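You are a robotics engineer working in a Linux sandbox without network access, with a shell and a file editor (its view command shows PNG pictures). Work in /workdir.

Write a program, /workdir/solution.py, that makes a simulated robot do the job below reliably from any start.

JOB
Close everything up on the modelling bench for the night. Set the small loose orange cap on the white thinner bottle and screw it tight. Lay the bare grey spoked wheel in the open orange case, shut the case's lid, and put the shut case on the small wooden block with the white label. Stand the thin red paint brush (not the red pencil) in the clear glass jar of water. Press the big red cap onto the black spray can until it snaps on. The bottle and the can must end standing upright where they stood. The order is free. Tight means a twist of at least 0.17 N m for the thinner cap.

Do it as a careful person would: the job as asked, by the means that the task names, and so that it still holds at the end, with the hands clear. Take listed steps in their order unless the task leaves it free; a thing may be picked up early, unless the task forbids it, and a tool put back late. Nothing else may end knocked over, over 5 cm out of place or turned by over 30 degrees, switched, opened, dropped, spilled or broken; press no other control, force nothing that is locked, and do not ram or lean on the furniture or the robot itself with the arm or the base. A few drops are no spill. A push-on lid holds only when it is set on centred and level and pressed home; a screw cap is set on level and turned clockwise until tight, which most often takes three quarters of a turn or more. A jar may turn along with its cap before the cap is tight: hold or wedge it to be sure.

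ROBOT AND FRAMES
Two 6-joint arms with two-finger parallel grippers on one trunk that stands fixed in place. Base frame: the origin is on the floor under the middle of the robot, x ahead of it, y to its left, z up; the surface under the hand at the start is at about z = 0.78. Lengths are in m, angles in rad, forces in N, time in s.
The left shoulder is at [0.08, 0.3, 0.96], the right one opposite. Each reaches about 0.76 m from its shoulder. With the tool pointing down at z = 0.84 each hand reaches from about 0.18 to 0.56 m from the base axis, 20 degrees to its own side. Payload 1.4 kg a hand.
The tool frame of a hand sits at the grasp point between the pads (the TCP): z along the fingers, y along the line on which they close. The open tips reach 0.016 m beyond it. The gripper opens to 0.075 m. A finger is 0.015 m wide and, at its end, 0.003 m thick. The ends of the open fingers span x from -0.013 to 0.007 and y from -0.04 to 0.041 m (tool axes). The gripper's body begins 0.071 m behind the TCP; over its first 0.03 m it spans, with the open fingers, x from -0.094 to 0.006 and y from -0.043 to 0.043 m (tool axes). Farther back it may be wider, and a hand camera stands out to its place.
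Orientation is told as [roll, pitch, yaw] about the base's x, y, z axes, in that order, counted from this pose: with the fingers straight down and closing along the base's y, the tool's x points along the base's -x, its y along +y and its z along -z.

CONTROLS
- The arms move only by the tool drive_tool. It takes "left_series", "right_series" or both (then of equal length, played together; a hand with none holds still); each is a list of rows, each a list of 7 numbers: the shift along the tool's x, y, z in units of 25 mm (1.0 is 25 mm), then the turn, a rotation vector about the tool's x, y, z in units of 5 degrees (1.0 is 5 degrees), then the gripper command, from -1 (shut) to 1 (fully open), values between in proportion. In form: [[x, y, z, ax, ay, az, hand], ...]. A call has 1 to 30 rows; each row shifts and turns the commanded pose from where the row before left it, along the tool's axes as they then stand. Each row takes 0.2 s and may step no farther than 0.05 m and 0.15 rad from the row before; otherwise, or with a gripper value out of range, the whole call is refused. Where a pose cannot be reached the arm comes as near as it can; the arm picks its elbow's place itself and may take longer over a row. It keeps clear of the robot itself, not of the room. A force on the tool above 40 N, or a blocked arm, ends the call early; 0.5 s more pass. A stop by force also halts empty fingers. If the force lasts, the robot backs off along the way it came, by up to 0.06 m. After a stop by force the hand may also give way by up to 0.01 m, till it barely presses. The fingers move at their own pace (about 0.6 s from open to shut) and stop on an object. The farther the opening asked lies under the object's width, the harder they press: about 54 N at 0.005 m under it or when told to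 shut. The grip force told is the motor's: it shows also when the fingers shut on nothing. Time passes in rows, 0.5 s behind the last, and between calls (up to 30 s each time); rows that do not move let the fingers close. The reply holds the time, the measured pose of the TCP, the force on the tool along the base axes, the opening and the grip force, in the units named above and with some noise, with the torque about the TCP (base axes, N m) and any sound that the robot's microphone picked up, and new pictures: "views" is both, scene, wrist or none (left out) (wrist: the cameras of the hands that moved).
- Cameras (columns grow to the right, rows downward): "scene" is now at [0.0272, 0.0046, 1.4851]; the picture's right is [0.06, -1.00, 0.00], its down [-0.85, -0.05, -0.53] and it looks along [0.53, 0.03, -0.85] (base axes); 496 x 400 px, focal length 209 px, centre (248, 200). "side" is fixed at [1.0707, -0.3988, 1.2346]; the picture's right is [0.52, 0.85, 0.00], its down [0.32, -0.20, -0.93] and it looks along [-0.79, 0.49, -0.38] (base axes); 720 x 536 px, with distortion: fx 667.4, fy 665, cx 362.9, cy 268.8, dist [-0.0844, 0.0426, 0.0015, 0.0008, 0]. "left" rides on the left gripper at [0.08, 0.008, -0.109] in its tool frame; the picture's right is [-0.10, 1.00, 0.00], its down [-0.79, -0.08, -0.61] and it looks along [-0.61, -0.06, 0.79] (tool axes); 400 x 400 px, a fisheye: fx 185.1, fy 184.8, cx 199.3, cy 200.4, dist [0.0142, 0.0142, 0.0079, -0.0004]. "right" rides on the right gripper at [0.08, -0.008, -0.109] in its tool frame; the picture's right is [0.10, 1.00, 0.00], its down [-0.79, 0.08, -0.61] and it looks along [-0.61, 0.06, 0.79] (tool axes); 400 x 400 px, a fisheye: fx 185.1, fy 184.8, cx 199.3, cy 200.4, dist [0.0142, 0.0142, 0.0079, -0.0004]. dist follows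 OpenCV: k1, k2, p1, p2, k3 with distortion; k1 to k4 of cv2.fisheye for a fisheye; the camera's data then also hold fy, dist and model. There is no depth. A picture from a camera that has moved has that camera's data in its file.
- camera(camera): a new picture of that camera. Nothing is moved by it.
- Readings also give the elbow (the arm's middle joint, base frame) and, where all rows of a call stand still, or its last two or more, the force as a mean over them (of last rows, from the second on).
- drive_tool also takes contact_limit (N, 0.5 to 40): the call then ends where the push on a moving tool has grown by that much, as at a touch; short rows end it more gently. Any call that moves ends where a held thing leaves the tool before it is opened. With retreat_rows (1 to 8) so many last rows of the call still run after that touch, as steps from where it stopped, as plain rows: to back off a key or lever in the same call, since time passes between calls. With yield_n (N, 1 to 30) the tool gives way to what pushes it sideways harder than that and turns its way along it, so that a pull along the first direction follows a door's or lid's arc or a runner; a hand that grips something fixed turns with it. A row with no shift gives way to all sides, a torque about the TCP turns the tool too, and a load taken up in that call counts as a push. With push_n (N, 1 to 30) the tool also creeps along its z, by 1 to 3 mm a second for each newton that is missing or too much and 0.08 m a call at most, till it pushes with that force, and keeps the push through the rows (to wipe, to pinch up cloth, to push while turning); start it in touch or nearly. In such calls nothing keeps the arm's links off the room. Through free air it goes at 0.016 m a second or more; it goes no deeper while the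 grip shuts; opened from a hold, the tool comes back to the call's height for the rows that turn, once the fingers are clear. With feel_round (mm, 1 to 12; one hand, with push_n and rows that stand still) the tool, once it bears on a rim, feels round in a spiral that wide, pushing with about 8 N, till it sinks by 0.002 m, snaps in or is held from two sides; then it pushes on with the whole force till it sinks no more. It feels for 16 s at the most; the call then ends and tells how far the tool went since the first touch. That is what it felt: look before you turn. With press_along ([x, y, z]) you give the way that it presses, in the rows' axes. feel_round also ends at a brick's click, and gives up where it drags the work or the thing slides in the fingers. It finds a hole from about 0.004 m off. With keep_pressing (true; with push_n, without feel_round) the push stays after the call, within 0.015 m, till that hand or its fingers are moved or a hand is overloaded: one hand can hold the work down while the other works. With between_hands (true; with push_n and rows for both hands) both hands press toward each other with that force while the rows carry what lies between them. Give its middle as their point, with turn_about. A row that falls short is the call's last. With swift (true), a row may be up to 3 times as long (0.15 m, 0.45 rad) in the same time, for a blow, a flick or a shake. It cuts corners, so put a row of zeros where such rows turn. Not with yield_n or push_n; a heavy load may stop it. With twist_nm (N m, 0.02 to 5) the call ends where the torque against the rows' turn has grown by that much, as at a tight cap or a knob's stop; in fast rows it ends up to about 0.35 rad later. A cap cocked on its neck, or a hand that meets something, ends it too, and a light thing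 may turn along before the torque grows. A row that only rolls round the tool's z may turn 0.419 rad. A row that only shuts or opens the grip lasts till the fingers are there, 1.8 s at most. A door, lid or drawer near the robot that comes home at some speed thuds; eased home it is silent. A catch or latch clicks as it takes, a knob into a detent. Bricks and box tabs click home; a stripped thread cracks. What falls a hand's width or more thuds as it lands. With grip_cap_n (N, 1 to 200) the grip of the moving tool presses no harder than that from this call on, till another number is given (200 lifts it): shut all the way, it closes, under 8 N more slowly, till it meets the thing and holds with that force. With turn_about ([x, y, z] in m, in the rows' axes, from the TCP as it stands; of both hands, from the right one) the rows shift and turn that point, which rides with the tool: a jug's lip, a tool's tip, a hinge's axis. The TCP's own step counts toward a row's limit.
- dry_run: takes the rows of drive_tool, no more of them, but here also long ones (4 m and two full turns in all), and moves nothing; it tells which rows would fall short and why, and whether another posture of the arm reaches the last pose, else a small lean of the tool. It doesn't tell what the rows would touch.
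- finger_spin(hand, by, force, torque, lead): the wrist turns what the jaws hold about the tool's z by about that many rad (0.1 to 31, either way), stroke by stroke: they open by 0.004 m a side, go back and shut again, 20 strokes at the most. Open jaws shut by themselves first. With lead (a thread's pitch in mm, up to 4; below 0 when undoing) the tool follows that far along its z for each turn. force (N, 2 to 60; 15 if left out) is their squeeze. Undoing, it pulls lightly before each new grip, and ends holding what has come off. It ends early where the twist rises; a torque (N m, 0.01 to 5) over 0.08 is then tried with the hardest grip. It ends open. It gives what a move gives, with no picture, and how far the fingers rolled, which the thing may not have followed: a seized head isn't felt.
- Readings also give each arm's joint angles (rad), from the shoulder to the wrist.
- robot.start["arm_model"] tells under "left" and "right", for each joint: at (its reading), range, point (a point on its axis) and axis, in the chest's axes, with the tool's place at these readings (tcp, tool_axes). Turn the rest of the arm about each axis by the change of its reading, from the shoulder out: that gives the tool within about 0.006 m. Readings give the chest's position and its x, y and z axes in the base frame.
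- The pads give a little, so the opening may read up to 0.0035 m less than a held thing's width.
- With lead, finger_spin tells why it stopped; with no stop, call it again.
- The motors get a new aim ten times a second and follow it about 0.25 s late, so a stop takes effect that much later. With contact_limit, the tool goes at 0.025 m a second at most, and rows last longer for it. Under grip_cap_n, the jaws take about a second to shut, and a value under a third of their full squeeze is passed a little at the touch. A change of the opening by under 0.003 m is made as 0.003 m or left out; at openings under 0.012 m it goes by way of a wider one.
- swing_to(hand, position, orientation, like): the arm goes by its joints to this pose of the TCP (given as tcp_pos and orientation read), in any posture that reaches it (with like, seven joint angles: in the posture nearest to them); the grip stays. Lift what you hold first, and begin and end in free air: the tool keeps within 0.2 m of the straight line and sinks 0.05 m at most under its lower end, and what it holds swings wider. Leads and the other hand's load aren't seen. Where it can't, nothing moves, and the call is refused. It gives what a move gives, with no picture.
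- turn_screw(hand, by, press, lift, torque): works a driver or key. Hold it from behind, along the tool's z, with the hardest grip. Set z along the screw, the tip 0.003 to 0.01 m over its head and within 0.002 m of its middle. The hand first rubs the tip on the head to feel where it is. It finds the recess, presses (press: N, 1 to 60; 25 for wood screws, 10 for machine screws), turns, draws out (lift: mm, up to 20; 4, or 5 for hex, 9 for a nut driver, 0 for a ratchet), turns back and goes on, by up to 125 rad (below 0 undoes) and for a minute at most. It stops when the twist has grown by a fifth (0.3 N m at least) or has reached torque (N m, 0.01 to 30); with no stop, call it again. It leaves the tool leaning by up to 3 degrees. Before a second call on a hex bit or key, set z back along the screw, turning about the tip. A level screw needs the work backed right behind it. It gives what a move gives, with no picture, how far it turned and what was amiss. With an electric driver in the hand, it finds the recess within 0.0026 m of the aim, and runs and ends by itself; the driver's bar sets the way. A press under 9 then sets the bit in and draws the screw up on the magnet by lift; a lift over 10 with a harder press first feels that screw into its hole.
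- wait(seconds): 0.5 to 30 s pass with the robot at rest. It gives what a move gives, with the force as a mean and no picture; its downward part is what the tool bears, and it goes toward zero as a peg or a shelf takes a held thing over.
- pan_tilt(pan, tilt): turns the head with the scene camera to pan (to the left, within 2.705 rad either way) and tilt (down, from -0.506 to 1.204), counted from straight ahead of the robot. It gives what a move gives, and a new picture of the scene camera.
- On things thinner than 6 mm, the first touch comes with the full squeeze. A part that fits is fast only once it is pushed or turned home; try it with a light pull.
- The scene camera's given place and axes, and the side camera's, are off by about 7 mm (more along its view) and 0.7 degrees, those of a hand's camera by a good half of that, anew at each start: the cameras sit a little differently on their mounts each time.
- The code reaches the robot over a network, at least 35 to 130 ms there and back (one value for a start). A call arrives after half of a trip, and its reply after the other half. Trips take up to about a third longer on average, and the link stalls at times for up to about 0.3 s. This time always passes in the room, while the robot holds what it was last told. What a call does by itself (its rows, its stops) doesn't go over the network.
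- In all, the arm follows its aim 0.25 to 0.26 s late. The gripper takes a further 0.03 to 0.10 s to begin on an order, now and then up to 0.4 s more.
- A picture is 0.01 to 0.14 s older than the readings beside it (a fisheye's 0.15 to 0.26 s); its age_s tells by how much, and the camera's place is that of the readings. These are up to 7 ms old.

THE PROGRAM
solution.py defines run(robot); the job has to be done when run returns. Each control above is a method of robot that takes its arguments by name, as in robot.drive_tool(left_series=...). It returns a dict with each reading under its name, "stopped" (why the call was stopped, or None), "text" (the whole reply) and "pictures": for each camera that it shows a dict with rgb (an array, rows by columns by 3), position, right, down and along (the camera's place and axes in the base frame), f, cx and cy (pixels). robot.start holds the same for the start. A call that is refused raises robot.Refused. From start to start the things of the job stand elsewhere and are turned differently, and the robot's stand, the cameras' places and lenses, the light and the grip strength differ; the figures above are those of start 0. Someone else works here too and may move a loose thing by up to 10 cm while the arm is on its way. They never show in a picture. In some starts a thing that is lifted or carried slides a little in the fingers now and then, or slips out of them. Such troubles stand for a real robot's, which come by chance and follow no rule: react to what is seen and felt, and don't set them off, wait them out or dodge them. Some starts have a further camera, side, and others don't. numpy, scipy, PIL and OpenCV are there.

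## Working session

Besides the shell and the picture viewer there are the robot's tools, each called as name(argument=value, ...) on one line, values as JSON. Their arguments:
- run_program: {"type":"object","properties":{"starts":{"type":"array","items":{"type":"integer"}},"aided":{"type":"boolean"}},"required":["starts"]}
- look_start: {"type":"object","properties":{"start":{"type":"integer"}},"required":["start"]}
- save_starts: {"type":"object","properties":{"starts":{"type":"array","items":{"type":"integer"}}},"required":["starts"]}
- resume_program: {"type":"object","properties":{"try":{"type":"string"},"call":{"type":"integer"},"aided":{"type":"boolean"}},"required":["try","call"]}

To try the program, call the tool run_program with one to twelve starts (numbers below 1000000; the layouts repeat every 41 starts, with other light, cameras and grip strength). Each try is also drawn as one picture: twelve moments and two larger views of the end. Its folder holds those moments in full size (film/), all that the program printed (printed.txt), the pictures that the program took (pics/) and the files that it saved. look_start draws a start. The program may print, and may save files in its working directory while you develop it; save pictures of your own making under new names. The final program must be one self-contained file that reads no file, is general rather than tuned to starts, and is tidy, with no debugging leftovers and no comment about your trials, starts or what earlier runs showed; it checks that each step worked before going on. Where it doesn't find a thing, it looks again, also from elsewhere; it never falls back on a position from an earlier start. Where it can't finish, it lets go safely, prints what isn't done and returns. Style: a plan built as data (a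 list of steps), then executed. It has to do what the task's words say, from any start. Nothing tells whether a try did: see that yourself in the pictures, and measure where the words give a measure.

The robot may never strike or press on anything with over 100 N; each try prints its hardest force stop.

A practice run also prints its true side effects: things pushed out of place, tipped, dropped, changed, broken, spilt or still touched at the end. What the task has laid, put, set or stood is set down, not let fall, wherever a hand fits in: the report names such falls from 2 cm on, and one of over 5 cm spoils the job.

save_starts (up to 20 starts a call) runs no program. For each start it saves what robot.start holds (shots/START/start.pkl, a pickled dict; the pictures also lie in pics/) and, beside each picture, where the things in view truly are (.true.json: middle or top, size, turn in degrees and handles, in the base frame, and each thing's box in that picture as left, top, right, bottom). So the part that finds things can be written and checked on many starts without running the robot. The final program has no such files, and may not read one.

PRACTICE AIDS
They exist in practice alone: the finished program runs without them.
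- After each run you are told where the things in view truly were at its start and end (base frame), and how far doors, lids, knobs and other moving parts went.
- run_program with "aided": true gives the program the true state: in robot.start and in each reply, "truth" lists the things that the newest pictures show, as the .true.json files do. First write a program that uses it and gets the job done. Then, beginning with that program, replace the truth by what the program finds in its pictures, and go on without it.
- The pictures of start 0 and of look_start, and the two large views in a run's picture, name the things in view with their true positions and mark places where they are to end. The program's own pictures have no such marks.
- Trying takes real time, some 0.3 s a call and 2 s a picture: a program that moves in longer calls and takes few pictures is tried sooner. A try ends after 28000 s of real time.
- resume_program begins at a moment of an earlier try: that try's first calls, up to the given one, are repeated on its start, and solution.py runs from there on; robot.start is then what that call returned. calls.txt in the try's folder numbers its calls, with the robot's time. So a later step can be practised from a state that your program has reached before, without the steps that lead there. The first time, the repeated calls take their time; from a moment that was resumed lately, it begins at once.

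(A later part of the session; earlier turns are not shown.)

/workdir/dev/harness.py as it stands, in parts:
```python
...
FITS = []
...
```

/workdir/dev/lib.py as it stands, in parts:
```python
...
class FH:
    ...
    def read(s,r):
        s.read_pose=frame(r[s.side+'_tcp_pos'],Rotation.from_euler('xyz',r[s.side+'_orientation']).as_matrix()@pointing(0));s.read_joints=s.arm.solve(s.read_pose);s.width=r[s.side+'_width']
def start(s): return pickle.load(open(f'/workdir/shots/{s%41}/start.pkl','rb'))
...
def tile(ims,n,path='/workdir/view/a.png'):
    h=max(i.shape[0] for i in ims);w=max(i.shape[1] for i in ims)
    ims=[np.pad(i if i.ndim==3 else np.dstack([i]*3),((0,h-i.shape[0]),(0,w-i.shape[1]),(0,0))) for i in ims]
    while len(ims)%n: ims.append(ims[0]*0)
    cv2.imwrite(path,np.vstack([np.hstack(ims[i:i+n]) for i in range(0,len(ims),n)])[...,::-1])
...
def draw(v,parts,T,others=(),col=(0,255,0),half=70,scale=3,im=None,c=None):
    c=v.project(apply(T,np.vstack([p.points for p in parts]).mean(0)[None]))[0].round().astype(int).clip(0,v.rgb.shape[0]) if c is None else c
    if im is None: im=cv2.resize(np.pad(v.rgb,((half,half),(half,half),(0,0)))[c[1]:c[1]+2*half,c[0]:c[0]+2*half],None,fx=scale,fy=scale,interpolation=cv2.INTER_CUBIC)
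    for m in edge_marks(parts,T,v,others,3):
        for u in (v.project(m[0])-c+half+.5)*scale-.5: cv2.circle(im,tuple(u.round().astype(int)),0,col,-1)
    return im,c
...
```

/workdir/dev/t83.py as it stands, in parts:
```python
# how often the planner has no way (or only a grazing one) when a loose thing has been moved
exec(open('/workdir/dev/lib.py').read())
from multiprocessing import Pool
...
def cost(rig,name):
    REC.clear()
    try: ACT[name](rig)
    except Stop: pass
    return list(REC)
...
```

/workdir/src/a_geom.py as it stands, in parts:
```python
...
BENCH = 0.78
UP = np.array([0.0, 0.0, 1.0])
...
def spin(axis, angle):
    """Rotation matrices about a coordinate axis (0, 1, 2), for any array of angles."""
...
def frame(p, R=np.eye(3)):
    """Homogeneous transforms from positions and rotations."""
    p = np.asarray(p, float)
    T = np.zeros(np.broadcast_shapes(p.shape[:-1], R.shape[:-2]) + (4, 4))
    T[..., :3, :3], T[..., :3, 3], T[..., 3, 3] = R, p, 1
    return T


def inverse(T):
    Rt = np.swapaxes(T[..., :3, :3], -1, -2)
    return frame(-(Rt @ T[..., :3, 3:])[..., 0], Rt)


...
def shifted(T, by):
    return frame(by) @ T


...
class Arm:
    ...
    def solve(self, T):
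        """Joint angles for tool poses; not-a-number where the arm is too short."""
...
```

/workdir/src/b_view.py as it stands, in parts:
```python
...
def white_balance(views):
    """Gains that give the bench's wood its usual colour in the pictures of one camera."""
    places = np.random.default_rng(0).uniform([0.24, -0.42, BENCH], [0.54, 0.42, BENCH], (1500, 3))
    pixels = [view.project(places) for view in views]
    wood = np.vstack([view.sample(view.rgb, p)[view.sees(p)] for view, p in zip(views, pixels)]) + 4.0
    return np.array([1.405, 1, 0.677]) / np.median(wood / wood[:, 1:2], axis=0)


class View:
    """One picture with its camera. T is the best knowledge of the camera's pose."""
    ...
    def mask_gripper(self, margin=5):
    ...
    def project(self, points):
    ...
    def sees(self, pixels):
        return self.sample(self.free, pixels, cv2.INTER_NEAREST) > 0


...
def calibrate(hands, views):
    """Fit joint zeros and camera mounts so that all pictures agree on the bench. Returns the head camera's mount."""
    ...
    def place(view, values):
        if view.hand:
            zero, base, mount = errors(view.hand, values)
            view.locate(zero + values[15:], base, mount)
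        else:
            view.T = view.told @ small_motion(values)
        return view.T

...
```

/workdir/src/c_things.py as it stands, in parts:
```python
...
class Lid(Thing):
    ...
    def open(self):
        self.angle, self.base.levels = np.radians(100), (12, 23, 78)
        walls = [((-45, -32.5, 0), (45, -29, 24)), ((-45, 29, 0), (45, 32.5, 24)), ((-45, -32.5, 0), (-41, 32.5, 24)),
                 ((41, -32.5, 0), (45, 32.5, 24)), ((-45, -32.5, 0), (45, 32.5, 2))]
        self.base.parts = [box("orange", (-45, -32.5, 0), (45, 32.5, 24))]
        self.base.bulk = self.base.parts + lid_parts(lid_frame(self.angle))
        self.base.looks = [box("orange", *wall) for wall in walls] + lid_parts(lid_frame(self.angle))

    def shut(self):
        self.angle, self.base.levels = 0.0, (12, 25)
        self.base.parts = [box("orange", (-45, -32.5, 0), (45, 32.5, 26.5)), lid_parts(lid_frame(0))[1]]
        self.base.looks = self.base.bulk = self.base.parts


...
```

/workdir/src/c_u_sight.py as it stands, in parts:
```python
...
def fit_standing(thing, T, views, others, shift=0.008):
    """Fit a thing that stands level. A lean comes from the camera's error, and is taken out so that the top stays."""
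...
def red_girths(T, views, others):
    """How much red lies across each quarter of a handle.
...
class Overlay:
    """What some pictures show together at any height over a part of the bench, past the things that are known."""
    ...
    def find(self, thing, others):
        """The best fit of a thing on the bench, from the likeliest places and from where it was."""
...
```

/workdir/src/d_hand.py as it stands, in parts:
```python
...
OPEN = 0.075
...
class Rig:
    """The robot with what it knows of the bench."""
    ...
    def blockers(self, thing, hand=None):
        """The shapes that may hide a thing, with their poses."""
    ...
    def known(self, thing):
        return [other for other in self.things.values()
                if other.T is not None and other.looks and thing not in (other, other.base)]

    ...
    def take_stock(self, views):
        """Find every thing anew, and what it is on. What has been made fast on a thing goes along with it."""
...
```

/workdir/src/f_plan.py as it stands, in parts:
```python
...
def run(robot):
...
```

run_program(starts=[971538,632067], aided=true)

```text
start 971538: the program ran to its end; ended at 486 s after 270 calls; force stops 0; side effects: none; picture: runs/038_start971538/film.png
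truly, at the start (base frame, m): thinner bottle middle [0.481, -0.086, 0.838], turned -99.0 degrees; grey spoked wheel middle [0.349, -0.173, 0.787], turned -91.0 degrees; parts case top [0.359, -0.044, 0.782], turned -2.0 degrees; parts case lid middle [0.361, -0.003, 0.839], turned to 100.0 degrees (shut 0.0, open 115.0); orange parts case middle [0.359, -0.044, 0.792], turned -2.0 degrees; wooden display base middle [0.53, 0.048, 0.79], turned -25.0 degrees; red paint brush middle [0.402, 0.256, 0.783], turned 87.0 degrees; rinsing jar middle [0.616, 0.203, 0.822], turned 37.0 degrees; spray can middle [0.329, 0.236, 0.869], turned -127.0 degrees; lid middle [0.5, 0.31, 0.806], turned -90.0 degrees; thinner cap middle [0.46, -0.17, 0.787], turned -90.0 degrees; timer dial middle [0.575, -0.285, 0.828], turned to 0.0 degrees (shut 0.0, open 355.0); kitchen timer middle [0.575, -0.285, 0.797], turned -90.0 degrees; steel parts dish middle [0.595, -0.405, 0.801], turned -90.0 degrees; black computer mouse middle [0.63, -0.169, 0.801], turned -87.0 degrees; instruction sheet middle [0.36, -0.57, 0.78], its own corners [[0.267, -0.725, 0.78], [0.474, -0.71, 0.78], [0.453, -0.415, 0.78], [0.246, -0.43, 0.781]], 100% lying open
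truly, at the end (base frame, m): thinner bottle middle [0.483, -0.089, 0.838], turned -100.0 degrees; grey spoked wheel middle [0.532, 0.051, 0.807], turned -88.0 degrees; parts case top [0.533, 0.049, 0.8], turned -25.0 degrees; parts case lid middle [0.532, 0.048, 0.823], turned to -0.0 degrees (shut 0.0, open 115.0); orange parts case middle [0.533, 0.049, 0.81], turned -25.0 degrees; wooden display base middle [0.53, 0.048, 0.79], turned -25.0 degrees; red paint brush middle [0.636, 0.198, 0.856], turned 171.0 degrees; rinsing jar middle [0.616, 0.203, 0.822], turned 38.0 degrees; spray can middle [0.328, 0.236, 0.869], turned -127.0 degrees; instruction sheet middle [0.36, -0.57, 0.78], its own corners [[0.267, -0.725, 0.78], [0.474, -0.71, 0.78], [0.453, -0.415, 0.78], [0.246, -0.43, 0.781]], 100% lying open; lid middle [0.328, 0.236, 0.953], turned -80.0 degrees; tweezer leg middle [0.537, -0.609, 0.784], turned to -0.0 degrees (shut 0.0, open 6.0); steel tweezers middle [0.543, -0.617, 0.784], turned -90.0 degrees; wooden stirrer middle [0.557, 0.655, 0.781], turned -88.0 degrees; yellow paint brush middle [0.592, 0.641, 0.782], turned -96.0 degrees; pencil middle [0.6, -0.525, 0.784], turned -2.0 degrees
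truly, parts that move: parts case lid turns from 0 (shut) to 115 (open) degrees: 100 at the start, -0 to 100.1 on the way, -0 at the end; timer dial turns from 0 (shut) to 355 (open) degrees: 0 at the start, 0 to 0 on the way, 0 at the end; right mouse button turns from 0 (shut) to 2 (open) degrees: -0 at the start, -0 to -0 on the way, -0 at the end; tweezer leg turns from 0 (shut) to 6 (open) degrees: -0 at the start, -0 to -0 on the way, -0 at the end; left mouse button turns from 0 (shut) to 2 (open) degrees: -0 at the start, -0 to -0 on the way, -0 at the end; scroll wheel turns from 0 (shut) to 360 (open) degrees: 0 at the start, 0 to 0 on the way, 0 at the end; lamp head turns from -25 (shut) to 45 (open) degrees: 0 at the start, 0 to 0 on the way, 0 at the end

start 632067: the program ran to its end; ended at 491 s after 261 calls; force stops 0; side effects: none; picture: runs/038_start632067/film.png
truly, at the start (base frame, m): thinner bottle middle [0.484, -0.182, 0.838], turned 63.0 degrees; grey spoked wheel middle [0.382, -0.335, 0.787], turned -165.0 degrees; parts case top [0.321, -0.084, 0.782], turned -175.0 degrees; parts case lid middle [0.324, -0.125, 0.839], turned to 100.0 degrees (shut 0.0, open 115.0); orange parts case middle [0.321, -0.084, 0.792], turned -175.0 degrees; wooden display base middle [0.525, -0.04, 0.789], turned 0.0 degrees; red paint brush middle [0.351, 0.192, 0.783], turned -83.0 degrees; rinsing jar middle [0.651, 0.115, 0.822], turned 99.0 degrees; spray can middle [0.417, 0.045, 0.869], turned 180.0 degrees; thinner cap middle [0.46, -0.27, 0.787], turned -90.0 degrees; lid middle [0.5, 0.21, 0.806], turned -90.0 degrees; timer dial middle [0.575, -0.385, 0.828], turned to 0.0 degrees (shut 0.0, open 355.0); kitchen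 timer middle [0.575, -0.385, 0.797], turned -90.0 degrees; black computer mouse middle [0.63, -0.269, 0.801], turned -87.0 degrees; right mouse button middle [0.656, -0.285, 0.81], turned to -0.0 degrees (shut 0.0, open 2.0); left mouse button middle [0.653, -0.25, 0.81], turned to -0.0 degrees (shut 0.0, open 2.0)
truly, at the end (base frame, m): thinner bottle middle [0.487, -0.184, 0.838], turned 61.0 degrees; grey spoked wheel middle [0.523, -0.04, 0.805], turned -65.0 degrees; parts case top [0.524, -0.041, 0.798], turned 180.0 degrees; parts case lid middle [0.524, -0.04, 0.822], turned to -0.0 degrees (shut 0.0, open 115.0); orange parts case middle [0.524, -0.041, 0.808], turned 180.0 degrees; wooden display base middle [0.525, -0.04, 0.789], turned 0.0 degrees; red paint brush middle [0.67, 0.106, 0.856], turned 159.0 degrees; rinsing jar middle [0.651, 0.115, 0.822], turned 99.0 degrees; spray can middle [0.416, 0.046, 0.869], turned -180.0 degrees; instruction sheet middle [0.36, -0.67, 0.78], its own corners [[0.267, -0.825, 0.78], [0.474, -0.81, 0.78], [0.453, -0.515, 0.78], [0.246, -0.53, 0.781]], 100% lying open; wooden stirrer middle [0.557, 0.555, 0.781], turned -88.0 degrees; steel parts dish middle [0.595, -0.505, 0.801], turned -90.0 degrees; yellow paint brush middle [0.592, 0.541, 0.782], turned -96.0 degrees; timer dial middle [0.575, -0.385, 0.828], turned to 0.0 degrees (shut 0.0, open 355.0); pencil middle [0.6, -0.625, 0.784], turned -2.0 degrees; kitchen timer middle [0.575, -0.385, 0.797], turned -90.0 degrees
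truly, parts that move: parts case lid turns from 0 (shut) to 115 (open) degrees: 100 at the start, -0 to 100 on the way, -0 at the end; timer dial turns from 0 (shut) to 355 (open) degrees: 0 at the start, 0 to 0 on the way, 0 at the end; right mouse button turns from 0 (shut) to 2 (open) degrees: -0 at the start, -0 to -0 on the way, -0 at the end; left mouse button turns from 0 (shut) to 2 (open) degrees: -0 at the start, -0 to -0 on the way, -0 at the end; tweezer leg turns from 0 (shut) to 6 (open) degrees: -0 at the start, -0 to -0 on the way, -0 at the end; scroll wheel turns from 0 (shut) to 360 (open) degrees: 0 at the start, 0 to 0 on the way, 0 at the end; lamp head turns from -25 (shut) to 45 (open) degrees: 0 at the start, 0 to 0 on the way, 0 at the end
```

```bash
cd /workdir && cp final_v2.py solution.py && sed -n 1,75p src/b_view.py; cat src/c_u_sight.py
```

```text
# ---------------------------------------------------------------- pictures

def box_corners(low, high):
    return np.array([[x, y, z] for x in (low[0], high[0]) for y in (low[1], high[1]) for z in (low[2], high[2])])


def gripper_parts(width):
    """The gripper as convex pieces (their corners, in the tool frame)."""
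    # Cuts through a finger: z, back x, front x, thickness.
    cuts = [(0.016, -0.008, 0.002, 0.003), (-0.010, -0.024, 0.005, 0.009),
            (-0.040, -0.055, 0.007, 0.021), (-0.060, -0.092, 0.008, 0.026), (-0.071, -0.092, 0.008, 0.026)]
    parts = [box_corners((-0.094, -0.045, -0.101), (0.006, 0.045, -0.062)),
             box_corners((-0.078, -0.033, -0.160), (-0.010, 0.033, -0.101))]
    for sign in (1, -1):
        rings = [[(x, sign * (width / 2 + t), z) for x in (back, front) for t in (0, thick)]
                 for z, back, front, thick in cuts]
        parts += [np.array(a + b) for a, b in zip(rings, rings[1:])]
    return parts


def with_midpoints(corners, steps=4):
    i, j = np.triu_indices(len(corners), 1)
    s = np.linspace(0, 1, steps + 1)[:, None, None]
    return (corners[i] * s + corners[j] * (1 - s)).reshape(-1, 3)


def ramp(values, zero, one):
    return np.clip((values - zero) / (one - zero), 0, 1)


def white_balance(views):
    """Gains that give the bench's wood its usual colour in the pictures of one camera."""
    places = np.random.default_rng(0).uniform([0.24, -0.42, BENCH], [0.54, 0.42, BENCH], (1500, 3))
    pixels = [view.project(places) for view in views]
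    wood = np.vstack([view.sample(view.rgb, p)[view.sees(p)] for view, p in zip(views, pixels)]) + 4.0
    return np.array([1.405, 1, 0.677]) / np.median(wood / wood[:, 1:2], axis=0)


class View:
    """One picture with its camera. T is the best knowledge of the camera's pose."""

    def __init__(self, picture, hand=None):
        self.balance = hand.balance if hand else np.ones(3)
        self.rgb = np.ascontiguousarray(picture["rgb"])
        self.focal = np.array([picture["f"], picture.get("fy", picture["f"])])
        self.centre = np.array([picture["cx"], picture["cy"]])
        self.dist = picture["dist"] if picture.get("model") == "fisheye" else None
        axes = np.array([picture["right"], picture["down"], picture["along"]]).T
        self.told = frame(picture["position"], Rotation.from_matrix(axes).as_matrix())
        self.T = self.told
        self.hand = hand
        self.free = np.ones(self.rgb.shape[:2], np.uint8)
        if hand:
            self.joints, self.width = hand.read_joints, hand.width
            self.on_tool = inverse(hand.read_pose) @ self.told
            self.locate(hand.zero, hand.base, hand.mount)
            self.mask_gripper()

    def locate(self, zero, base, mount):
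        self.tool = shifted(self.hand.arm.forward(self.joints + zero), base)
        self.T = self.tool @ self.on_tool @ mount

    def mask_gripper(self, margin=5):
        covered = (cv2.blur(self.rgb.max(-1), (3, 3)) < 6).astype(np.uint8)
        rows, columns = np.indices(covered.shape)
        covered &= np.hypot(columns - self.centre[0], rows - self.centre[1]) > 190
        covered |= np.hypot(columns - self.centre[0], rows - self.centre[1]) > 212
        for part in gripper_parts(self.width):
            outline = cv2.convexHull(self.project(apply(self.tool, with_midpoints(part))).round().astype(np.int32))
            cv2.fillConvexPoly(covered, outline, 1)
        self.free = 1 - cv2.dilate(covered, np.ones((2 * margin + 1,) * 2, np.uint8))



# ---------------------------------------------------------------- fitting shapes to pictures

# From red, green and blue to brightness, red against green, and green against blue.
OPPONENTS = np.array([[1 / 3, 2, 0], [1 / 3, -2, 1.2], [1 / 3, 0, -1.2]], np.float32)


def hidden(eye, points, things):
    """Whether any of the things, given as (parts, pose), lies between the eye and each point."""
    result = np.zeros(len(points), bool)
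    rays = unit(points - eye)
    for parts, T in things:
        local_eye, local = (eye - T[:3, 3]) @ T[:3, :3], (points - T[:3, 3]) @ T[:3, :3]
        for part in parts:
            low, high = part.points.min(0), part.points.max(0)
            miss = np.linalg.norm(np.cross(rays, apply(T, (low + high)[None] / 2) - eye), axis=-1)
            near = ~result & (miss < np.linalg.norm(high - low) / 2)
            if part.colour != "olive" and near.any():
                result[near] = part.hides(local_eye, local[near])
    return result


def edge_marks(parts, T, view, others, reach):
    """Marks on the edges that a view should show: their places, the way across them (one pixel long), their weights,
    and how much the picture looks like that edge at each pixel along that way."""
    eye, steps, marks = (view.eye - T[:3, 3]) @ T[:3, :3], np.arange(-reach - 4, reach + 5), []
    for part in parts:
        place, along, first, second = part.edges
        facing = [((eye - place) * normal).sum(1) > 0 for normal in (first, second)]
        shown = np.flatnonzero((facing[0] != facing[1]) | facing[0] & ((first * second).sum(1) < 0.7))
        rim, ray = (facing[0] != facing[1])[shown], place[shown] - eye
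        pixel = np.linalg.norm(ray, axis=1, keepdims=True) / view.focal[0]
        across = np.cross(along[shown], unit(ray))
        weight = np.linalg.norm(across, axis=1) / pixel[:, 0]
        across = pixel * unit(across) * np.sign((across * (first + second)[shown]).sum(1))[:, None] @ T[:3, :3].T
        place = apply(T, place[shown])
        pixels = view.project(place[:, None] + steps[:, None] * across[:, None])
        free = view.sees(pixels)
        seen = free[:, reach + 2:reach + 7].all(1) & ~hidden(view.eye, place, [(parts, T), *others])
        if not seen.any():
            continue
        place, across, weight, rim, pixels, free = (a[seen] for a in (place, across, weight, rim, pixels, free))
        line = view.sample(view.smooth, pixels)
        change, ratio = (np.linalg.norm((tones[:, 5:-3] - tones[:, 3:-5]) @ OPPONENTS, axis=-1)
                         for tones in (line, np.log(line + 4)))
        peak, ratio = (cv2.dilate(values, np.ones((1, 5), np.uint8)) for values in (change, ratio))
        likeness = (change / (peak + 1e-6)) ** 2 * ratio ** 2 / (ratio ** 2 + 0.1 ** 2)
        rim &= ~hidden(view.eye, view.eye + 2 * (place + 2 * across - view.eye), [(parts, T)])
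        if part.colour in view.colours:
            colour = cv2.blur(view.sample(view.colours[part.colour], pixels), (3, 1))
            inner, outer = colour[:, 2:-6], colour[:, 6:-2]
            outlined = 0.35 + 0.25 * inner + 0.4 * ramp(inner - outer, 0, 0.5) - 0.3 * ramp(outer - inner, 0, 0.5)
            likeness *= np.where(rim[:, None], outlined, 0.35 + 0.35 * inner)
        valid = free[:, 5:-3] & free[:, 3:-5]
        likeness = np.where(valid, likeness, 0.2)
        marks.append((place, across, np.minimum(weight, 4) * np.where(rim, 1, 0.5), likeness))
    return marks


def near(A, B):
    distance, angle = gap(A, B)
    return distance < 0.015 and angle < 0.15


def moved(T, step):
    """A pose shifted and turned about its own origin, along the base's axes."""
    return frame(T[:3, 3] + step[:3], rot(step[3:]) @ T[:3, :3])


class Fit:
    """The pose near a guess at which a shape's edges lie best on those of some pictures.
    The guess may be off by freedom @ (some numbers of about one)."""

    def __init__(self, parts, guess, freedom, views, others=()):
        self.T, self.support, self.length = guess, 0.0, 0.0
        nearest = min(np.linalg.norm(view.eye - guess[:3, 3]) for view in views)
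        reach = int(np.clip(2.5 * np.abs(freedom[:3]).max() * 185 / nearest, 6, 30))
        amounts = np.zeros(freedom.shape[1])
        for stage, reach in enumerate((reach, 6, 5)):
            marks = [mark for view in views for mark in edge_marks(parts, self.T, view, others, reach)]
            if not marks:
                return
            place, across, weight, likeness = map(np.concatenate, zip(*marks))
            slopes = np.c_[across, np.cross(place - self.T[:3, 3], across)] @ freedom / (across ** 2).sum(1)[:, None]
            self.length = weight.sum()
            weight = weight / self.length * min(self.length / 5, 40)
            step = self.search(slopes, weight, likeness) if stage == 0 else np.zeros_like(amounts)
            offsets = np.arange(-reach, reach + 1)
            for width in (2.0, 1.5, 1.2, 1.0, 1.0):
                nearness = np.exp(-0.5 * ((offsets - (slopes @ step)[:, None]) / width) ** 2)
                pull = likeness ** 2 * nearness
                aims, trust = pull @ offsets / (pull.sum(1) + 1e-9), 4 * weight * pull.sum(1) / (pull.sum(1) + 0.25)
                stiffness = (slopes.T * trust) @ slopes + np.eye(len(step))
                step = np.linalg.solve(stiffness, slopes.T @ (trust * aims) - amounts)
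            amounts = amounts + step
            self.T = moved(guess, freedom @ amounts)
        self.support = np.average((likeness * np.sqrt(nearness)).max(1), weights=weight)

    @property
    def worth(self):
        return self.support * min(self.length / 60, 1)

    @staticmethod
    def search(slopes, weight, likeness):
        """The best of many random steps."""
        chance = np.random.default_rng(0)
        reach, every = likeness.shape[1] // 2, slice(None, None, len(weight) // 400 + 1)
        table = cv2.GaussianBlur(likeness[every].astype(np.float32), (7, 1), 1.2)
        table = np.pad(table, ((0, 0), (1, 1)), constant_values=0.1)
        steps = 1.1 * chance.normal(size=(1200, slopes.shape[1]))
        for spread in (0.25, 0.1, None):
            columns = np.clip((steps @ slopes[every].T).round().astype(int) + reach + 1, 0, 2 * reach + 2)
            scores = 60 * table[np.arange(len(table)), columns] @ weight[every] / weight[every].sum()
            best = steps[np.argsort(0.5 * (steps ** 2).sum(1) - scores)[:12]]
            if spread:
                scatter = spread * chance.normal(size=(360, slopes.shape[1]))
                steps = np.vstack([best, np.repeat(best, 30, axis=0) + scatter])
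        return best[0]


def fit_standing(thing, T, views, others, shift=0.008):
    """Fit a thing that stands level. A lean comes from the camera's error, and is taken out so that the top stays."""
    def level(T, height):
        yaw = np.arctan2(T[1, 0], T[0, 0])
        return frame(T[:3, 3] + height * (T[:3, 2] - UP), spin(2, yaw))

    guess, rise = level(T, 0), 0.0018
    if abs(guess[2, 3] - BENCH) < 0.008:
        guess[2, 3], rise = BENCH, 0.0018 if thing.name == "jar" else 0.001
    fit = Fit(thing.looks, guess, np.diag([shift, shift, rise, 0.01, 0.01, 0 if thing.round else 0.08]), views, others)
    fit.T = level(fit.T, thing.points[:, 2].max())
    if thing.name == "brush" and len(views) > 1:
        girths = red_girths(fit.T, views, others)
        fit.support += min(np.interp(girths.min(), [0.2, 0.45], [-0.25, 0.1]),
                           np.interp(girths[0], [1.25, 1.55], [0.1, -0.25]))
    return fit


def red_girths(T, views, others):
    """How much red lies across each quarter of a handle.
    A brush is red all along and tapers, a pencil is thick to its end."""
    points = apply(T, np.array([[(x, y, 2.5) for y in range(-15, 16)] for x in range(-72, 52, 4)]) / 1000)
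    sums, total = 1e-3, 1e-3
    for view in views:
        pixels, ray = view.project(points), (view.eye - T[:3, 3]) @ T[:3, :3]
        tones = view.sample(view.smooth, pixels) + 1
        red = np.log(tones[..., 0] / tones[..., 1])
        beside = np.median(np.c_[red[:, :6], red[:, -6:]], axis=1, keepdims=True)
        girth = (red[:, 6:-6] - beside).sum(1) * ray[2] / np.hypot(*ray[1:])
        weight = (view.sees(pixels).all(1) & ~hidden(view.eye, points[:, 15], others)) / (ray @ ray) ** 2
        sums, total = sums + weight * girth, total + weight
    return np.array([np.median(part) for part in np.array_split(sums / total, 4)])


# ---------------------------------------------------------------- finding things

CELL = 0.003
AREA = np.array([[0.17, -0.49], [0.82, 0.55]])


class Overlay:
    """What some pictures show together at any height over a part of the bench, past the things that are known."""

    def __init__(self, views, known, middle=None, reach=0.0):
        area = AREA if middle is None else middle[:2] + np.array([[-1], [1]]) * (reach + 0.05)
        self.views, self.known, self.maps, self.free = views, known, {}, [view.free.copy() for view in views]
        for view, free in zip(views, self.free):
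            for thing in known:
                for part in thing.bulk:
                    outline = cv2.convexHull(view.project(apply(thing.T, part.points)).round().astype(np.int32))
                    cv2.fillConvexPoly(free, outline, 0)
                    cv2.polylines(free, [outline], True, 0, 3)
        grid = np.meshgrid(*[np.arange(a, b, CELL) for a, b in area.T], [BENCH], indexing="ij")
        self.grid = np.stack(grid, -1)[:, :, 0]

    def layer(self, height):
        """The mean of each colour, and of the squared slopes of the brightness, over the views."""
        if height not in self.maps:
            points, sums, total = self.grid + UP * height, 0, 0
            for view, free in zip(self.views, self.free):
                pixels = view.project(points)
                farness = ((points - view.eye) ** 2).sum(-1) + 0.04
                weight = (view.sample(free, pixels, cv2.INTER_NEAREST) / farness).astype(np.float32)
                grey = np.log(view.sample(view.smooth, pixels).sum(-1) + 10)
                dx, dy = np.gradient(grey)
                size = dx * dx + dy * dy + 0.03 ** 2
                layers = [view.sample(image, pixels) for image in view.colours.values()]
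                layers += [(dx * dx - dy * dy) / size, 2 * dx * dy / size]
                sums, total = sums + np.array(layers) * weight, total + weight
            self.maps[height] = dict(zip([*self.views[0].colours, "xx", "xy"], sums / (total + 0.5)))
        return self.maps[height]

    def response(self, thing, yaw):
        """How well a thing fits at each place: edges along its outline, and its colour inside but not around it."""
        half = int((max(np.linalg.norm(part.points[:, :2], axis=1).max() for part in thing.bulk) + 0.016) / CELL)
        x, y = np.mgrid[-half:half + 1, -half:half + 1] * CELL
        score = 0
        for height in np.array(thing.levels) / 1000:
            gaps = np.array([part.distance(np.stack([x, y, 0 * x + height], -1) @ spin(2, yaw)) for part in thing.bulk])
            whole, around = ramp(gaps.min(0), 0.002, -0.001), (gaps.min(0) > 0.004) & (gaps.min(0) < 0.015)
            dx, dy = np.gradient(cv2.GaussianBlur(whole, (0, 0), 0.7))
            size = (dx * dx + dy * dy).sum()
            kernels = {"xx": (dx * dx - dy * dy) / size, "xy": 2 * dx * dy / size} if thing.name != "brush" else {}
            for colour in {part.colour for part in thing.bulk}:
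                inside = ramp(gaps[[part.colour == colour for part in thing.bulk]].min(0), 0.002, -0.001)
                kernels[colour] = (inside - 0.8 * around * inside.sum() / around.sum()) / whole.sum()
            score = score + sum(cv2.filter2D(self.layer(height)[key], -1, kernel, borderType=cv2.BORDER_CONSTANT)
                                for key, kernel in kernels.items())
        return score / len(thing.levels)

    def find(self, thing, others):
        """The best fit of a thing on the bench, from the likeliest places and from where it was."""
        yaws = np.radians([0] if thing.round else np.arange(0, 360, 4 if thing.name == "brush" else 10))
        scores = np.array([self.response(thing, yaw) for yaw in yaws])
        for other in self.known:
            scores[:, other.distance(self.grid + UP * 0.01) < 0] -= 1
        guesses, left = [], scores.copy()
        for _ in range(12 if thing.name == "brush" else 5):
            k, i, j = np.unravel_index(left.argmax(), left.shape)
            guesses.append(frame(self.grid[i, j], spin(2, yaws[k])))
            left[:, max(i - 12, 0):i + 13, max(j - 12, 0):j + 13] -= 0.02
            left[np.abs(wrap(yaws - yaws[k])) < 0.4, max(i - 6, 0):i + 7, max(j - 6, 0):j + 7] = -9

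        def merit(fit):
            cell = ((fit.T[:2, 3] - self.grid[0, 0, :2]) / CELL).round().astype(int)
            i, j = np.clip(cell, 1, np.array(scores.shape[1:]) - 2)
            turn = np.abs(wrap(yaws - np.arctan2(fit.T[1, 0], fit.T[0, 0])))
            stayed = thing.T is not None and near(fit.T, thing.T)
            return scores[turn <= turn.min() + 0.08, i - 1:i + 2, j - 1:j + 2].max() + fit.worth + 0.06 * stayed

        if thing.T is not None:
            guesses.append(thing.T)
        return max((fit_standing(thing, T, self.views, others, 0.006) for T in guesses), key=merit)
```

```bash
cd /workdir/runs/037_start971538 && sed -n 225,262p calls.txt | cut -c1-200; ls pics/*.json | tr '\n' ' ' | sed 's/pics\///g; s/.json//g'; cat pics/396_left.json
```

```text
225 425.7 s drive_tool
226 426.7 s drive_tool
227 427.7 s drive_tool
228 429.4 s drive_tool
229 430.8 s drive_tool
230 432.6 s drive_tool
231 437.7 s drive_tool
232 442.7 s drive_tool
233 445.6 s drive_tool
234 446.6 s drive_tool
235 448.6 s drive_tool
236 449.6 s drive_tool
237 452.0 s drive_tool
238 453.0 s drive_tool
239 455.2 s drive_tool
240 456.2 s drive_tool
241 457.9 s drive_tool
242 458.9 s drive_tool
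243 462.0 s drive_tool
244 463.0 s drive_tool
245 469.1 s drive_tool
246 471.3 s drive_tool
247 472.3 s drive_tool
248 474.0 s drive_tool
249 475.0 s drive_tool
250 477.0 s drive_tool
251 478.0 s drive_tool
252 480.5 s drive_tool
253 481.5 s drive_tool
254 483.1 s drive_tool
255 484.1 s drive_tool
256 486.6 s drive_tool
257 487.6 s drive_tool
258 493.4 s drive_tool
259 494.5 s pan_tilt
260 526.9 s drive_tool
261 527.9 s drive_tool
262 529.4 s drive_tool
000_left 000_right 000_scene 000_side 003_left 003_right 004_left 004_right 006_left 006_right 007_left 007_right 009_left 009_right 010_left 010_right 011_left 011_right 013_left 013_right 014_left 014_right 017_scene 020_right 023_right 027_right 030_right 034_right 038_right 041_right 044_right 048_right 052_right 057_right 063_right 067_right 074_right 079_right 085_left 092_left 096_left 102_left 106_left 110_left 113_left 118_left 123_left 125_left 128_left 133_left 143_right 149_right 219_left 222_left 228_left 232_left 235_left 238_left 242_left 245_left 253_left 258_left 263_left 271_left 273_left 275_left 277_left 279_left 282_left 285_right 287_right 289_right 291_right 293_right 296_right 298_scene 301_left 303_left 305_left 307_left 309_left 311_left 314_right 316_right 319_right 321_right 323_right 325_scene 328_left 330_left 332_left 334_left 336_left 338_left 341_right 343_right 345_right 348_right 350_right 352_right 354_scene 356_left 359_left 361_left 363_left 365_left 367_left 370_right 372_right 374_right 376_right 378_right 380_right 383_scene 385_left 387_left 389_left 392_left 394_left 396_left 399_right 401_right 403_right 405_right 407_right 409_right 411_scene {"position": [0.3424, 0.3198, 1.1514], "right": [0.9588, -0.2435, 0.1464], "down": [-0.281, -0.7362, 0.6157], "along": [-0.0422, -0.6314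, -0.7742], "f": 185.1, "cx": 199.3, "cy": 200.4, "fy": 184.8, "dist": [0.0142, 0.0142, 0.0079, -0.0004], "model": "fisheye", "age_s": 0.237}
```

```bash
cd /workdir && cat >> dev/lib.py <<'EOF'
class Plain:
    """the pictures of an unaided run, calibrated anew"""
    def __init__(s,run):
        s.d='/workdir/runs/'+run+'/pics/'; n=int(run.split('start')[1]); s.files=sorted(glob.glob(s.d+'*.json'),key=lambda f:int(f.split('/')[-1].split('_')[0]))
        s.files=[f for f in s.files if 'true' not in f and 'side' not in f]
        class R: start=start(n)
        s.rig=rig=Rig(R); s.on={}
        for h in rig.hands: s.on[h.side]=inverse(h.read_pose)@View(s.pic(s.d+'000_%s.json'%h.side)).told
        V=s.views(1,next(s.num(f) for f in s.files if 'scene' in f and s.num(f)>0))
        rig.head_mount=calibrate(rig.hands,V)
        for hand in rig.hands:
            own=[v for v in V if v.hand is hand]; hand.balance[:]=white_balance(own)
            for v in own: v.mask_gripper()
        rig.head_balance[:]=white_balance(V[-1:]); s.survey=V
    def num(s,f): return int(f.split('/')[-1].split('_')[0])
    def pic(s,f):
        j=json.load(open(f)); j['rgb']=cv2.imread(f[:-4]+'png')[...,::-1]; return j
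    def views(s,a,b,width={}):
        out=[]
        for f in s.files:
            if a<=s.num(f)<=b:
                side=f.split('_')[-1][:-5]; p=s.pic(f)
                if side=='scene':
                    v=View(p); v.T=v.told@s.rig.head_mount; v.balance=s.rig.head_balance
                else:
                    h=s.rig.hands[side=='right']; h.read_pose=View(p).told@inverse(s.on[side]); h.read_joints=h.arm.solve(h.read_pose); h.width=width.get(side,OPEN); v=View(p,h)
                v.n=s.num(f); out.append(v)
        for h in s.rig.hands: h.read_joints=h.aim=h.parking
        return out
    def show(s):
        print(*['%s %s y%.0f%s'%(n,(t.place*1e3).round().astype(int),np.degrees(np.arctan2(t.T[1,0],t.T[0,0])),' ON'*bool(t.base)) if t.T is not None else n+' NONE' for n,t in s.rig.things.items()],sep=' | ')
EOF
cat > dev/t84.py <<'EOF'
exec(open('/workdir/dev/t83.py').read().split("if __name__")[0])
P=Plain('037_start971538'); rig=P.rig; t=rig.things
rig.take_stock(P.survey); P.show()
rig.front=min(x.place[0] for x in t.values() if x.T is not None)
t['orange cap'].T=shifted(t['bottle'].T,UP*.107); t['orange cap'].base=t['bottle']; t['orange cap'].fast=True
t['lid'].shut(); t['wheel'].T=None; t['wheel'].fast=True; t['wheel'].base=t['case']; t['case'].T=frame([.533,.048,BENCH+.018],spin(2,np.radians(-25))); t['case'].base=t['block']
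t['red cap'].T=shifted(t['can'].T,UP*.148); t['red cap'].base=t['can']; t['red cap'].fast=True
for a,b in ((271,298),(299,325),(326,354),(355,383)):
    rig.take_stock(P.views(a,b,{'left':.045,'right':.055})); P.show()
    T=t['brush'].T; print(cost(rig,'brush')); t['brush'].T=T
EOF
time python dev/t84.py
```

```text
red cap [499 309 779] y0 | case [358 -45 779] y-2 | lid [360 -11 803] y-2 ON | can [330 235 779] y0 | orange cap [ 458 -170  779] y-0 | wheel [ 348 -172  780] y0 | bottle [480 -86 779] y0 | block [528  48 779] y155 | brush [400 253 780] y87 | jar [614 202 779] y-0
red cap [328 236 927] y0 ON | case [532  48 796] y-26 ON | lid NONE | can [328 236 779] y0 | orange cap [483 -88 887] y0 ON | wheel NONE | bottle [483 -88 780] y0 | block [529  48 779] y155 | brush NONE | jar [614 202 780] y-0Traceback (most recent call last):
  File "/workdir/dev/t84.py", line 10, in <module>
    T=t['brush'].T; print(cost(rig,'brush')); t['brush'].T=T
                          ~~~~^^^^^^^^^^^^^
  File "<string>", line 23, in cost
  File "SRC", line 1883, in stand_brush
  File "SRC", line 1912, in see_brush_standing
  File "SRC", line 1517, in inspect
  File "SRC", line 1140, in travel
  File "SRC", line 1056, in drive
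  File "SRC", line 1036, in command
AttributeError: type object 'R' has no attribute 'drive_tool'

real	1m41.650s
user	1m40.351s
sys	0m0.550s
```

```bash
cd /workdir && cat > dev/t85.py <<'EOF'
exec(open('/workdir/dev/t84.py').read().split("for a,b in")[0].replace("rig.take_stock(P.survey); P.show()","""
for n,p,y in (('red cap',(499,309),0),('case',(358,-45),-2),('can',(328,236),0),('orange cap',(458,-170),0),('wheel',(348,-172),0),('bottle',(483,-88),0),('block',(529,48),155),('brush',(400,253),87),('jar',(614,202),0)): t[n].T=frame([p[0]/1e3,p[1]/1e3,BENCH],spin(2,np.radians(y)))"""))
b=t['brush']; old=b.T; true=frame([.382,.172,BENCH],spin(2,np.radians(87))); others=rig.blockers(b)
ims=[]
for a,z in ((263,263),(271,298),(299,325),(326,354),(355,383)):
    V=P.views(a,z,{'left':.045,'right':.055}); f=fit_standing(b,true,V,others,0.006)
    print(a,'true: worth %.2f len %d'%(f.worth,f.length),(f.T[:2,3]*1e3).round(),red_girths(f.T,V,others))
    if a==263: continue
    b.T=old
    for mid in (old[:3,3],None):
        f=Overlay(V,rig.known(b),mid,0.2).find(b,others); print('   found %.2f %d'%(f.worth,f.length),(f.T[:2,3]*1e3).round(),np.degrees(np.arctan2(f.T[1,0],f.T[0,0])).round(),red_girths(f.T,V,others))
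    if a==271:
        for v in V:
            if v.sees(v.project(true[None,:3,3])).all(): ims.append(draw(v,b.looks,true,others,half=75,scale=2)[0])
tile(ims,4)
EOF
time python dev/t85.py
```

```text
263 true: worth 0.82 len 213 [384. 170.] [1. 1. 1. 1.]
271 true: worth 0.13 len 552 [383. 170.] [ 0.74  1.   -0.35  0.91]
   found 0.28 579 [382. 149.] -93.0 [0.88 0.34 0.93 0.75]
   found 0.24 828 [577. 145.] 89.0 [1.   0.67 0.62 0.31]
299 true: worth 0.12 len 564 [383. 168.] [ 0.6   0.96  1.2  -1.15]
   found 0.46 565 [383. 177.] 87.0 [0.51 1.1  1.15 0.63]
   found 0.18 568 [383. 183.] 87.0 [0.25 1.16 0.9  1.18]
326 true: worth 0.08 len 454 [383. 172.] [-0.48  0.64  0.84  0.69]
   found 0.09 361 [156. 304.] 90.0 [0.25 0.57 0.32 0.22]
   found 0.30 802 [577. 145.] 89.0 [1.   0.78 0.65 0.35]
355 true: worth 0.13 len 654 [383. 171.] [ 0.73 -1.14  0.56 -0.73]
   found 0.15 299 [156. 301.] 90.0 [0.63 0.42 0.36 0.27]
   found 0.36 829 [577. 143.] 89.0 [1.   0.73 0.6  0.39]
real	0m42.358s
user	0m41.543s
sys	0m0.564s
```

View /workdir/view/a.png

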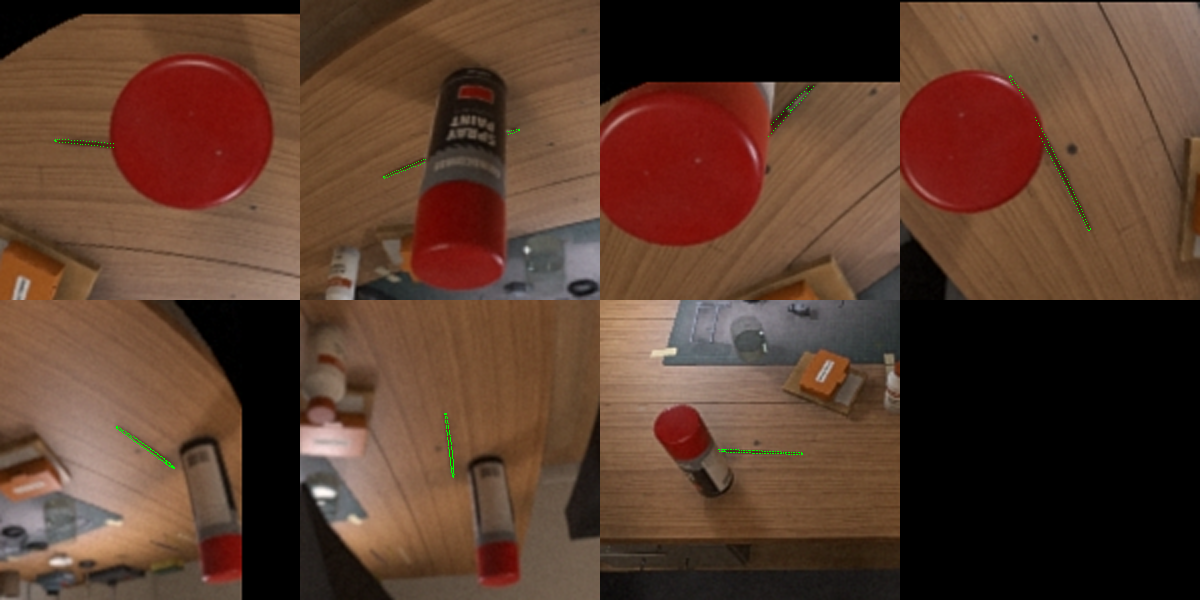

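```bash
cd /workdir && cat dev/sub.py | head -20; cat > dev/t86.py <<'EOF'
exec(open('/workdir/dev/t85.py').read().split("ims=[]")[0])
v=P.views(263,263,{'left':.03})[0]; b.T=old; others=rig.blockers(b,v.hand)
f=fit_standing(b,old,[v],others); print('old %.2f %d'%(f.support,f.length))
O=Overlay([v],rig.known(b),b.place,0.13); FITS=[]
_f=fit_standing
def fit_standing(*a): f=_f(*a); FITS.append((a[1],f)); return f
g=O.find(b,others); print('found %.2f %d'%(g.support,g.length),g.T[:2,3]*1e3)
for T,f in FITS: print((T[:2,3]*1e3).round(),np.degrees(np.arctan2(T[1,0],T[0,0])).round(),'%.2f %d'%(f.support,f.length),(f.T[:2,3]*1e3).round())
im,c=draw(v,b.looks,true,others,half=200,scale=2,c=np.array([200,200])); draw(v,b.looks,old,others,col=(255,255,0),half=200,scale=2,im=im,c=c); tile([im],1)
EOF
time python dev/t86.py
```

```text
def sub(path, old, new, n=1):
    path='/workdir/src/'+path.removesuffix('.py')+'.py' if '/' not in path else path
    s=open(path).read(); assert s.count(old)>=1, (path, old[:60]); open(path,'w').write(s.replace(old,new) if n==0 else s.replace(old,new,n))
def cut(path, a, b, new=''):
    path='/workdir/src/'+path.removesuffix('.py')+'.py' if '/' not in path else path
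    s=open(path).read(); i=s.index(a); j=s.index(b,i) if b else len(s); open(path,'w').write(s[:i]+new+s[j:])
old 0.27 280
found 0.71 108 [383.63 169.81]
[565. 184.] 80.0 0.28 237 [575. 174.]
[535. 244.] 92.0 0.10 300 [536. 246.]
[559. 145.] 76.0 0.28 175 [573. 134.]
[385. 172.] 88.0 0.71 108 [384. 170.]
[505. 343.] -32.0 0.00 146 [512. 351.]
[559. 205.] 76.0 0.17 271 [567. 199.]
[571. 106.] 84.0 0.32 120 [573. 102.]
[577. 295.] 144.0 0.00 110 [582. 304.]
[466. 364.] -28.0 0.00 95 [472. 373.]
[574. 250.] -88.0 0.27 205 [575. 258.]
[565. 355.] -80.0 0.46 27 [566. 367.]
[520. 187.] 44.0 0.09 248 [519. 182.]
[400. 253.] 87.0 0.24 286 [388. 256.]
real	0m17.141s
user	0m16.697s
sys	0m0.326s
```

```bash
cd /workdir && cat > dev/t87.py <<'EOF'
exec(open('/workdir/dev/t84.py').read().split("for a,b in")[0])
for a,b in ((271,298),(299,325),(326,354),(355,383),(384,411)):
    rig.take_stock(P.views(a,b,{'left':.045,'right':.04})); P.show()
    T=t['brush'].T
    if T is not None: print(cost(rig,'brush'),flush=True); t['brush'].T=T
EOF
time python dev/t87.py 2>&1 | cut -c1-330
```

```text
red cap [499 309 779] y0 | case [358 -45 779] y-2 | lid [360 -11 803] y-2 ON | can [330 235 779] y0 | orange cap [ 458 -170  779] y-0 | wheel [ 348 -172  780] y0 | bottle [480 -86 779] y0 | block [528  48 779] y155 | brush [400 253 780] y87 | jar [614 202 779] y-0
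red cap [328 236 927] y0 ON | case [532  48 796] y-26 ON | lid NONE | can [328 236 779] y0 | orange cap [483 -88 887] y0 ON | wheel NONE | bottle [483 -88 780] y0 | block [529  48 779] y155 | brush NONE | jar [614 202 780] y-0
red cap [327 236 928] y0 ON | case [532  47 796] y-25 ON | lid NONE | can [327 236 780] y0 | orange cap [483 -88 887] y-0 ON | wheel NONE | bottle [483 -88 780] y-0 | block [529  48 779] y155 | brush [383 182 780] y87 | jar [614 202 779] y-0
[np.float64(0.7675263679074111)]
red cap [329 237 927] y0 ON | case [532  48 795] y-25 ON | lid NONE | can [329 237 779] y0 | orange cap [484 -87 887] y0 ON | wheel NONE | bottle [484 -87 780] y0 | block [529  48 779] y155 | brush NONE | jar [616 202 779] y-0
red cap [329 238 927] y0 ON | case [533  47 795] y-25 ON | lid NONE | can [329 238 779] y0 | orange cap [484 -87 886] y0 ON | wheel NONE | bottle [484 -87 779] y0 | block [529  48 779] y156 | brush NONE | jar [615 202 779] y-0
red cap [328 234 928] y0 ON | case [532  47 796] y-25 ON | lid NONE | can [328 234 780] y0 | orange cap [483 -88 887] y0 ON | wheel NONE | bottle [483 -88 780] y0 | block [529  48 779] y156 | brush NONE | jar [615 203 779] y-0
real	4m30.685s
user	4m29.219s
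sys	0m0.749s
```

```bash
cd /workdir && python - <<'EOF'
exec(open('/workdir/dev/lib.py').read())
d='/workdir/runs/037_start971538/pics/'
fs=[f for f in sorted(glob.glob(d+'*.png')) if 245<=int(f.split('/')[-1][:3])<=298]
ims=[]
for f in fs:
    im=cv2.resize(cv2.imread(f)[...,::-1].copy(),(260,260)); cv2.putText(im,f.split('/')[-1][:-4],(2,12),0,0.45,(255,255,0)); ims.append(im)
tile(ims,5)
EOF
```

```text
(no output)
```

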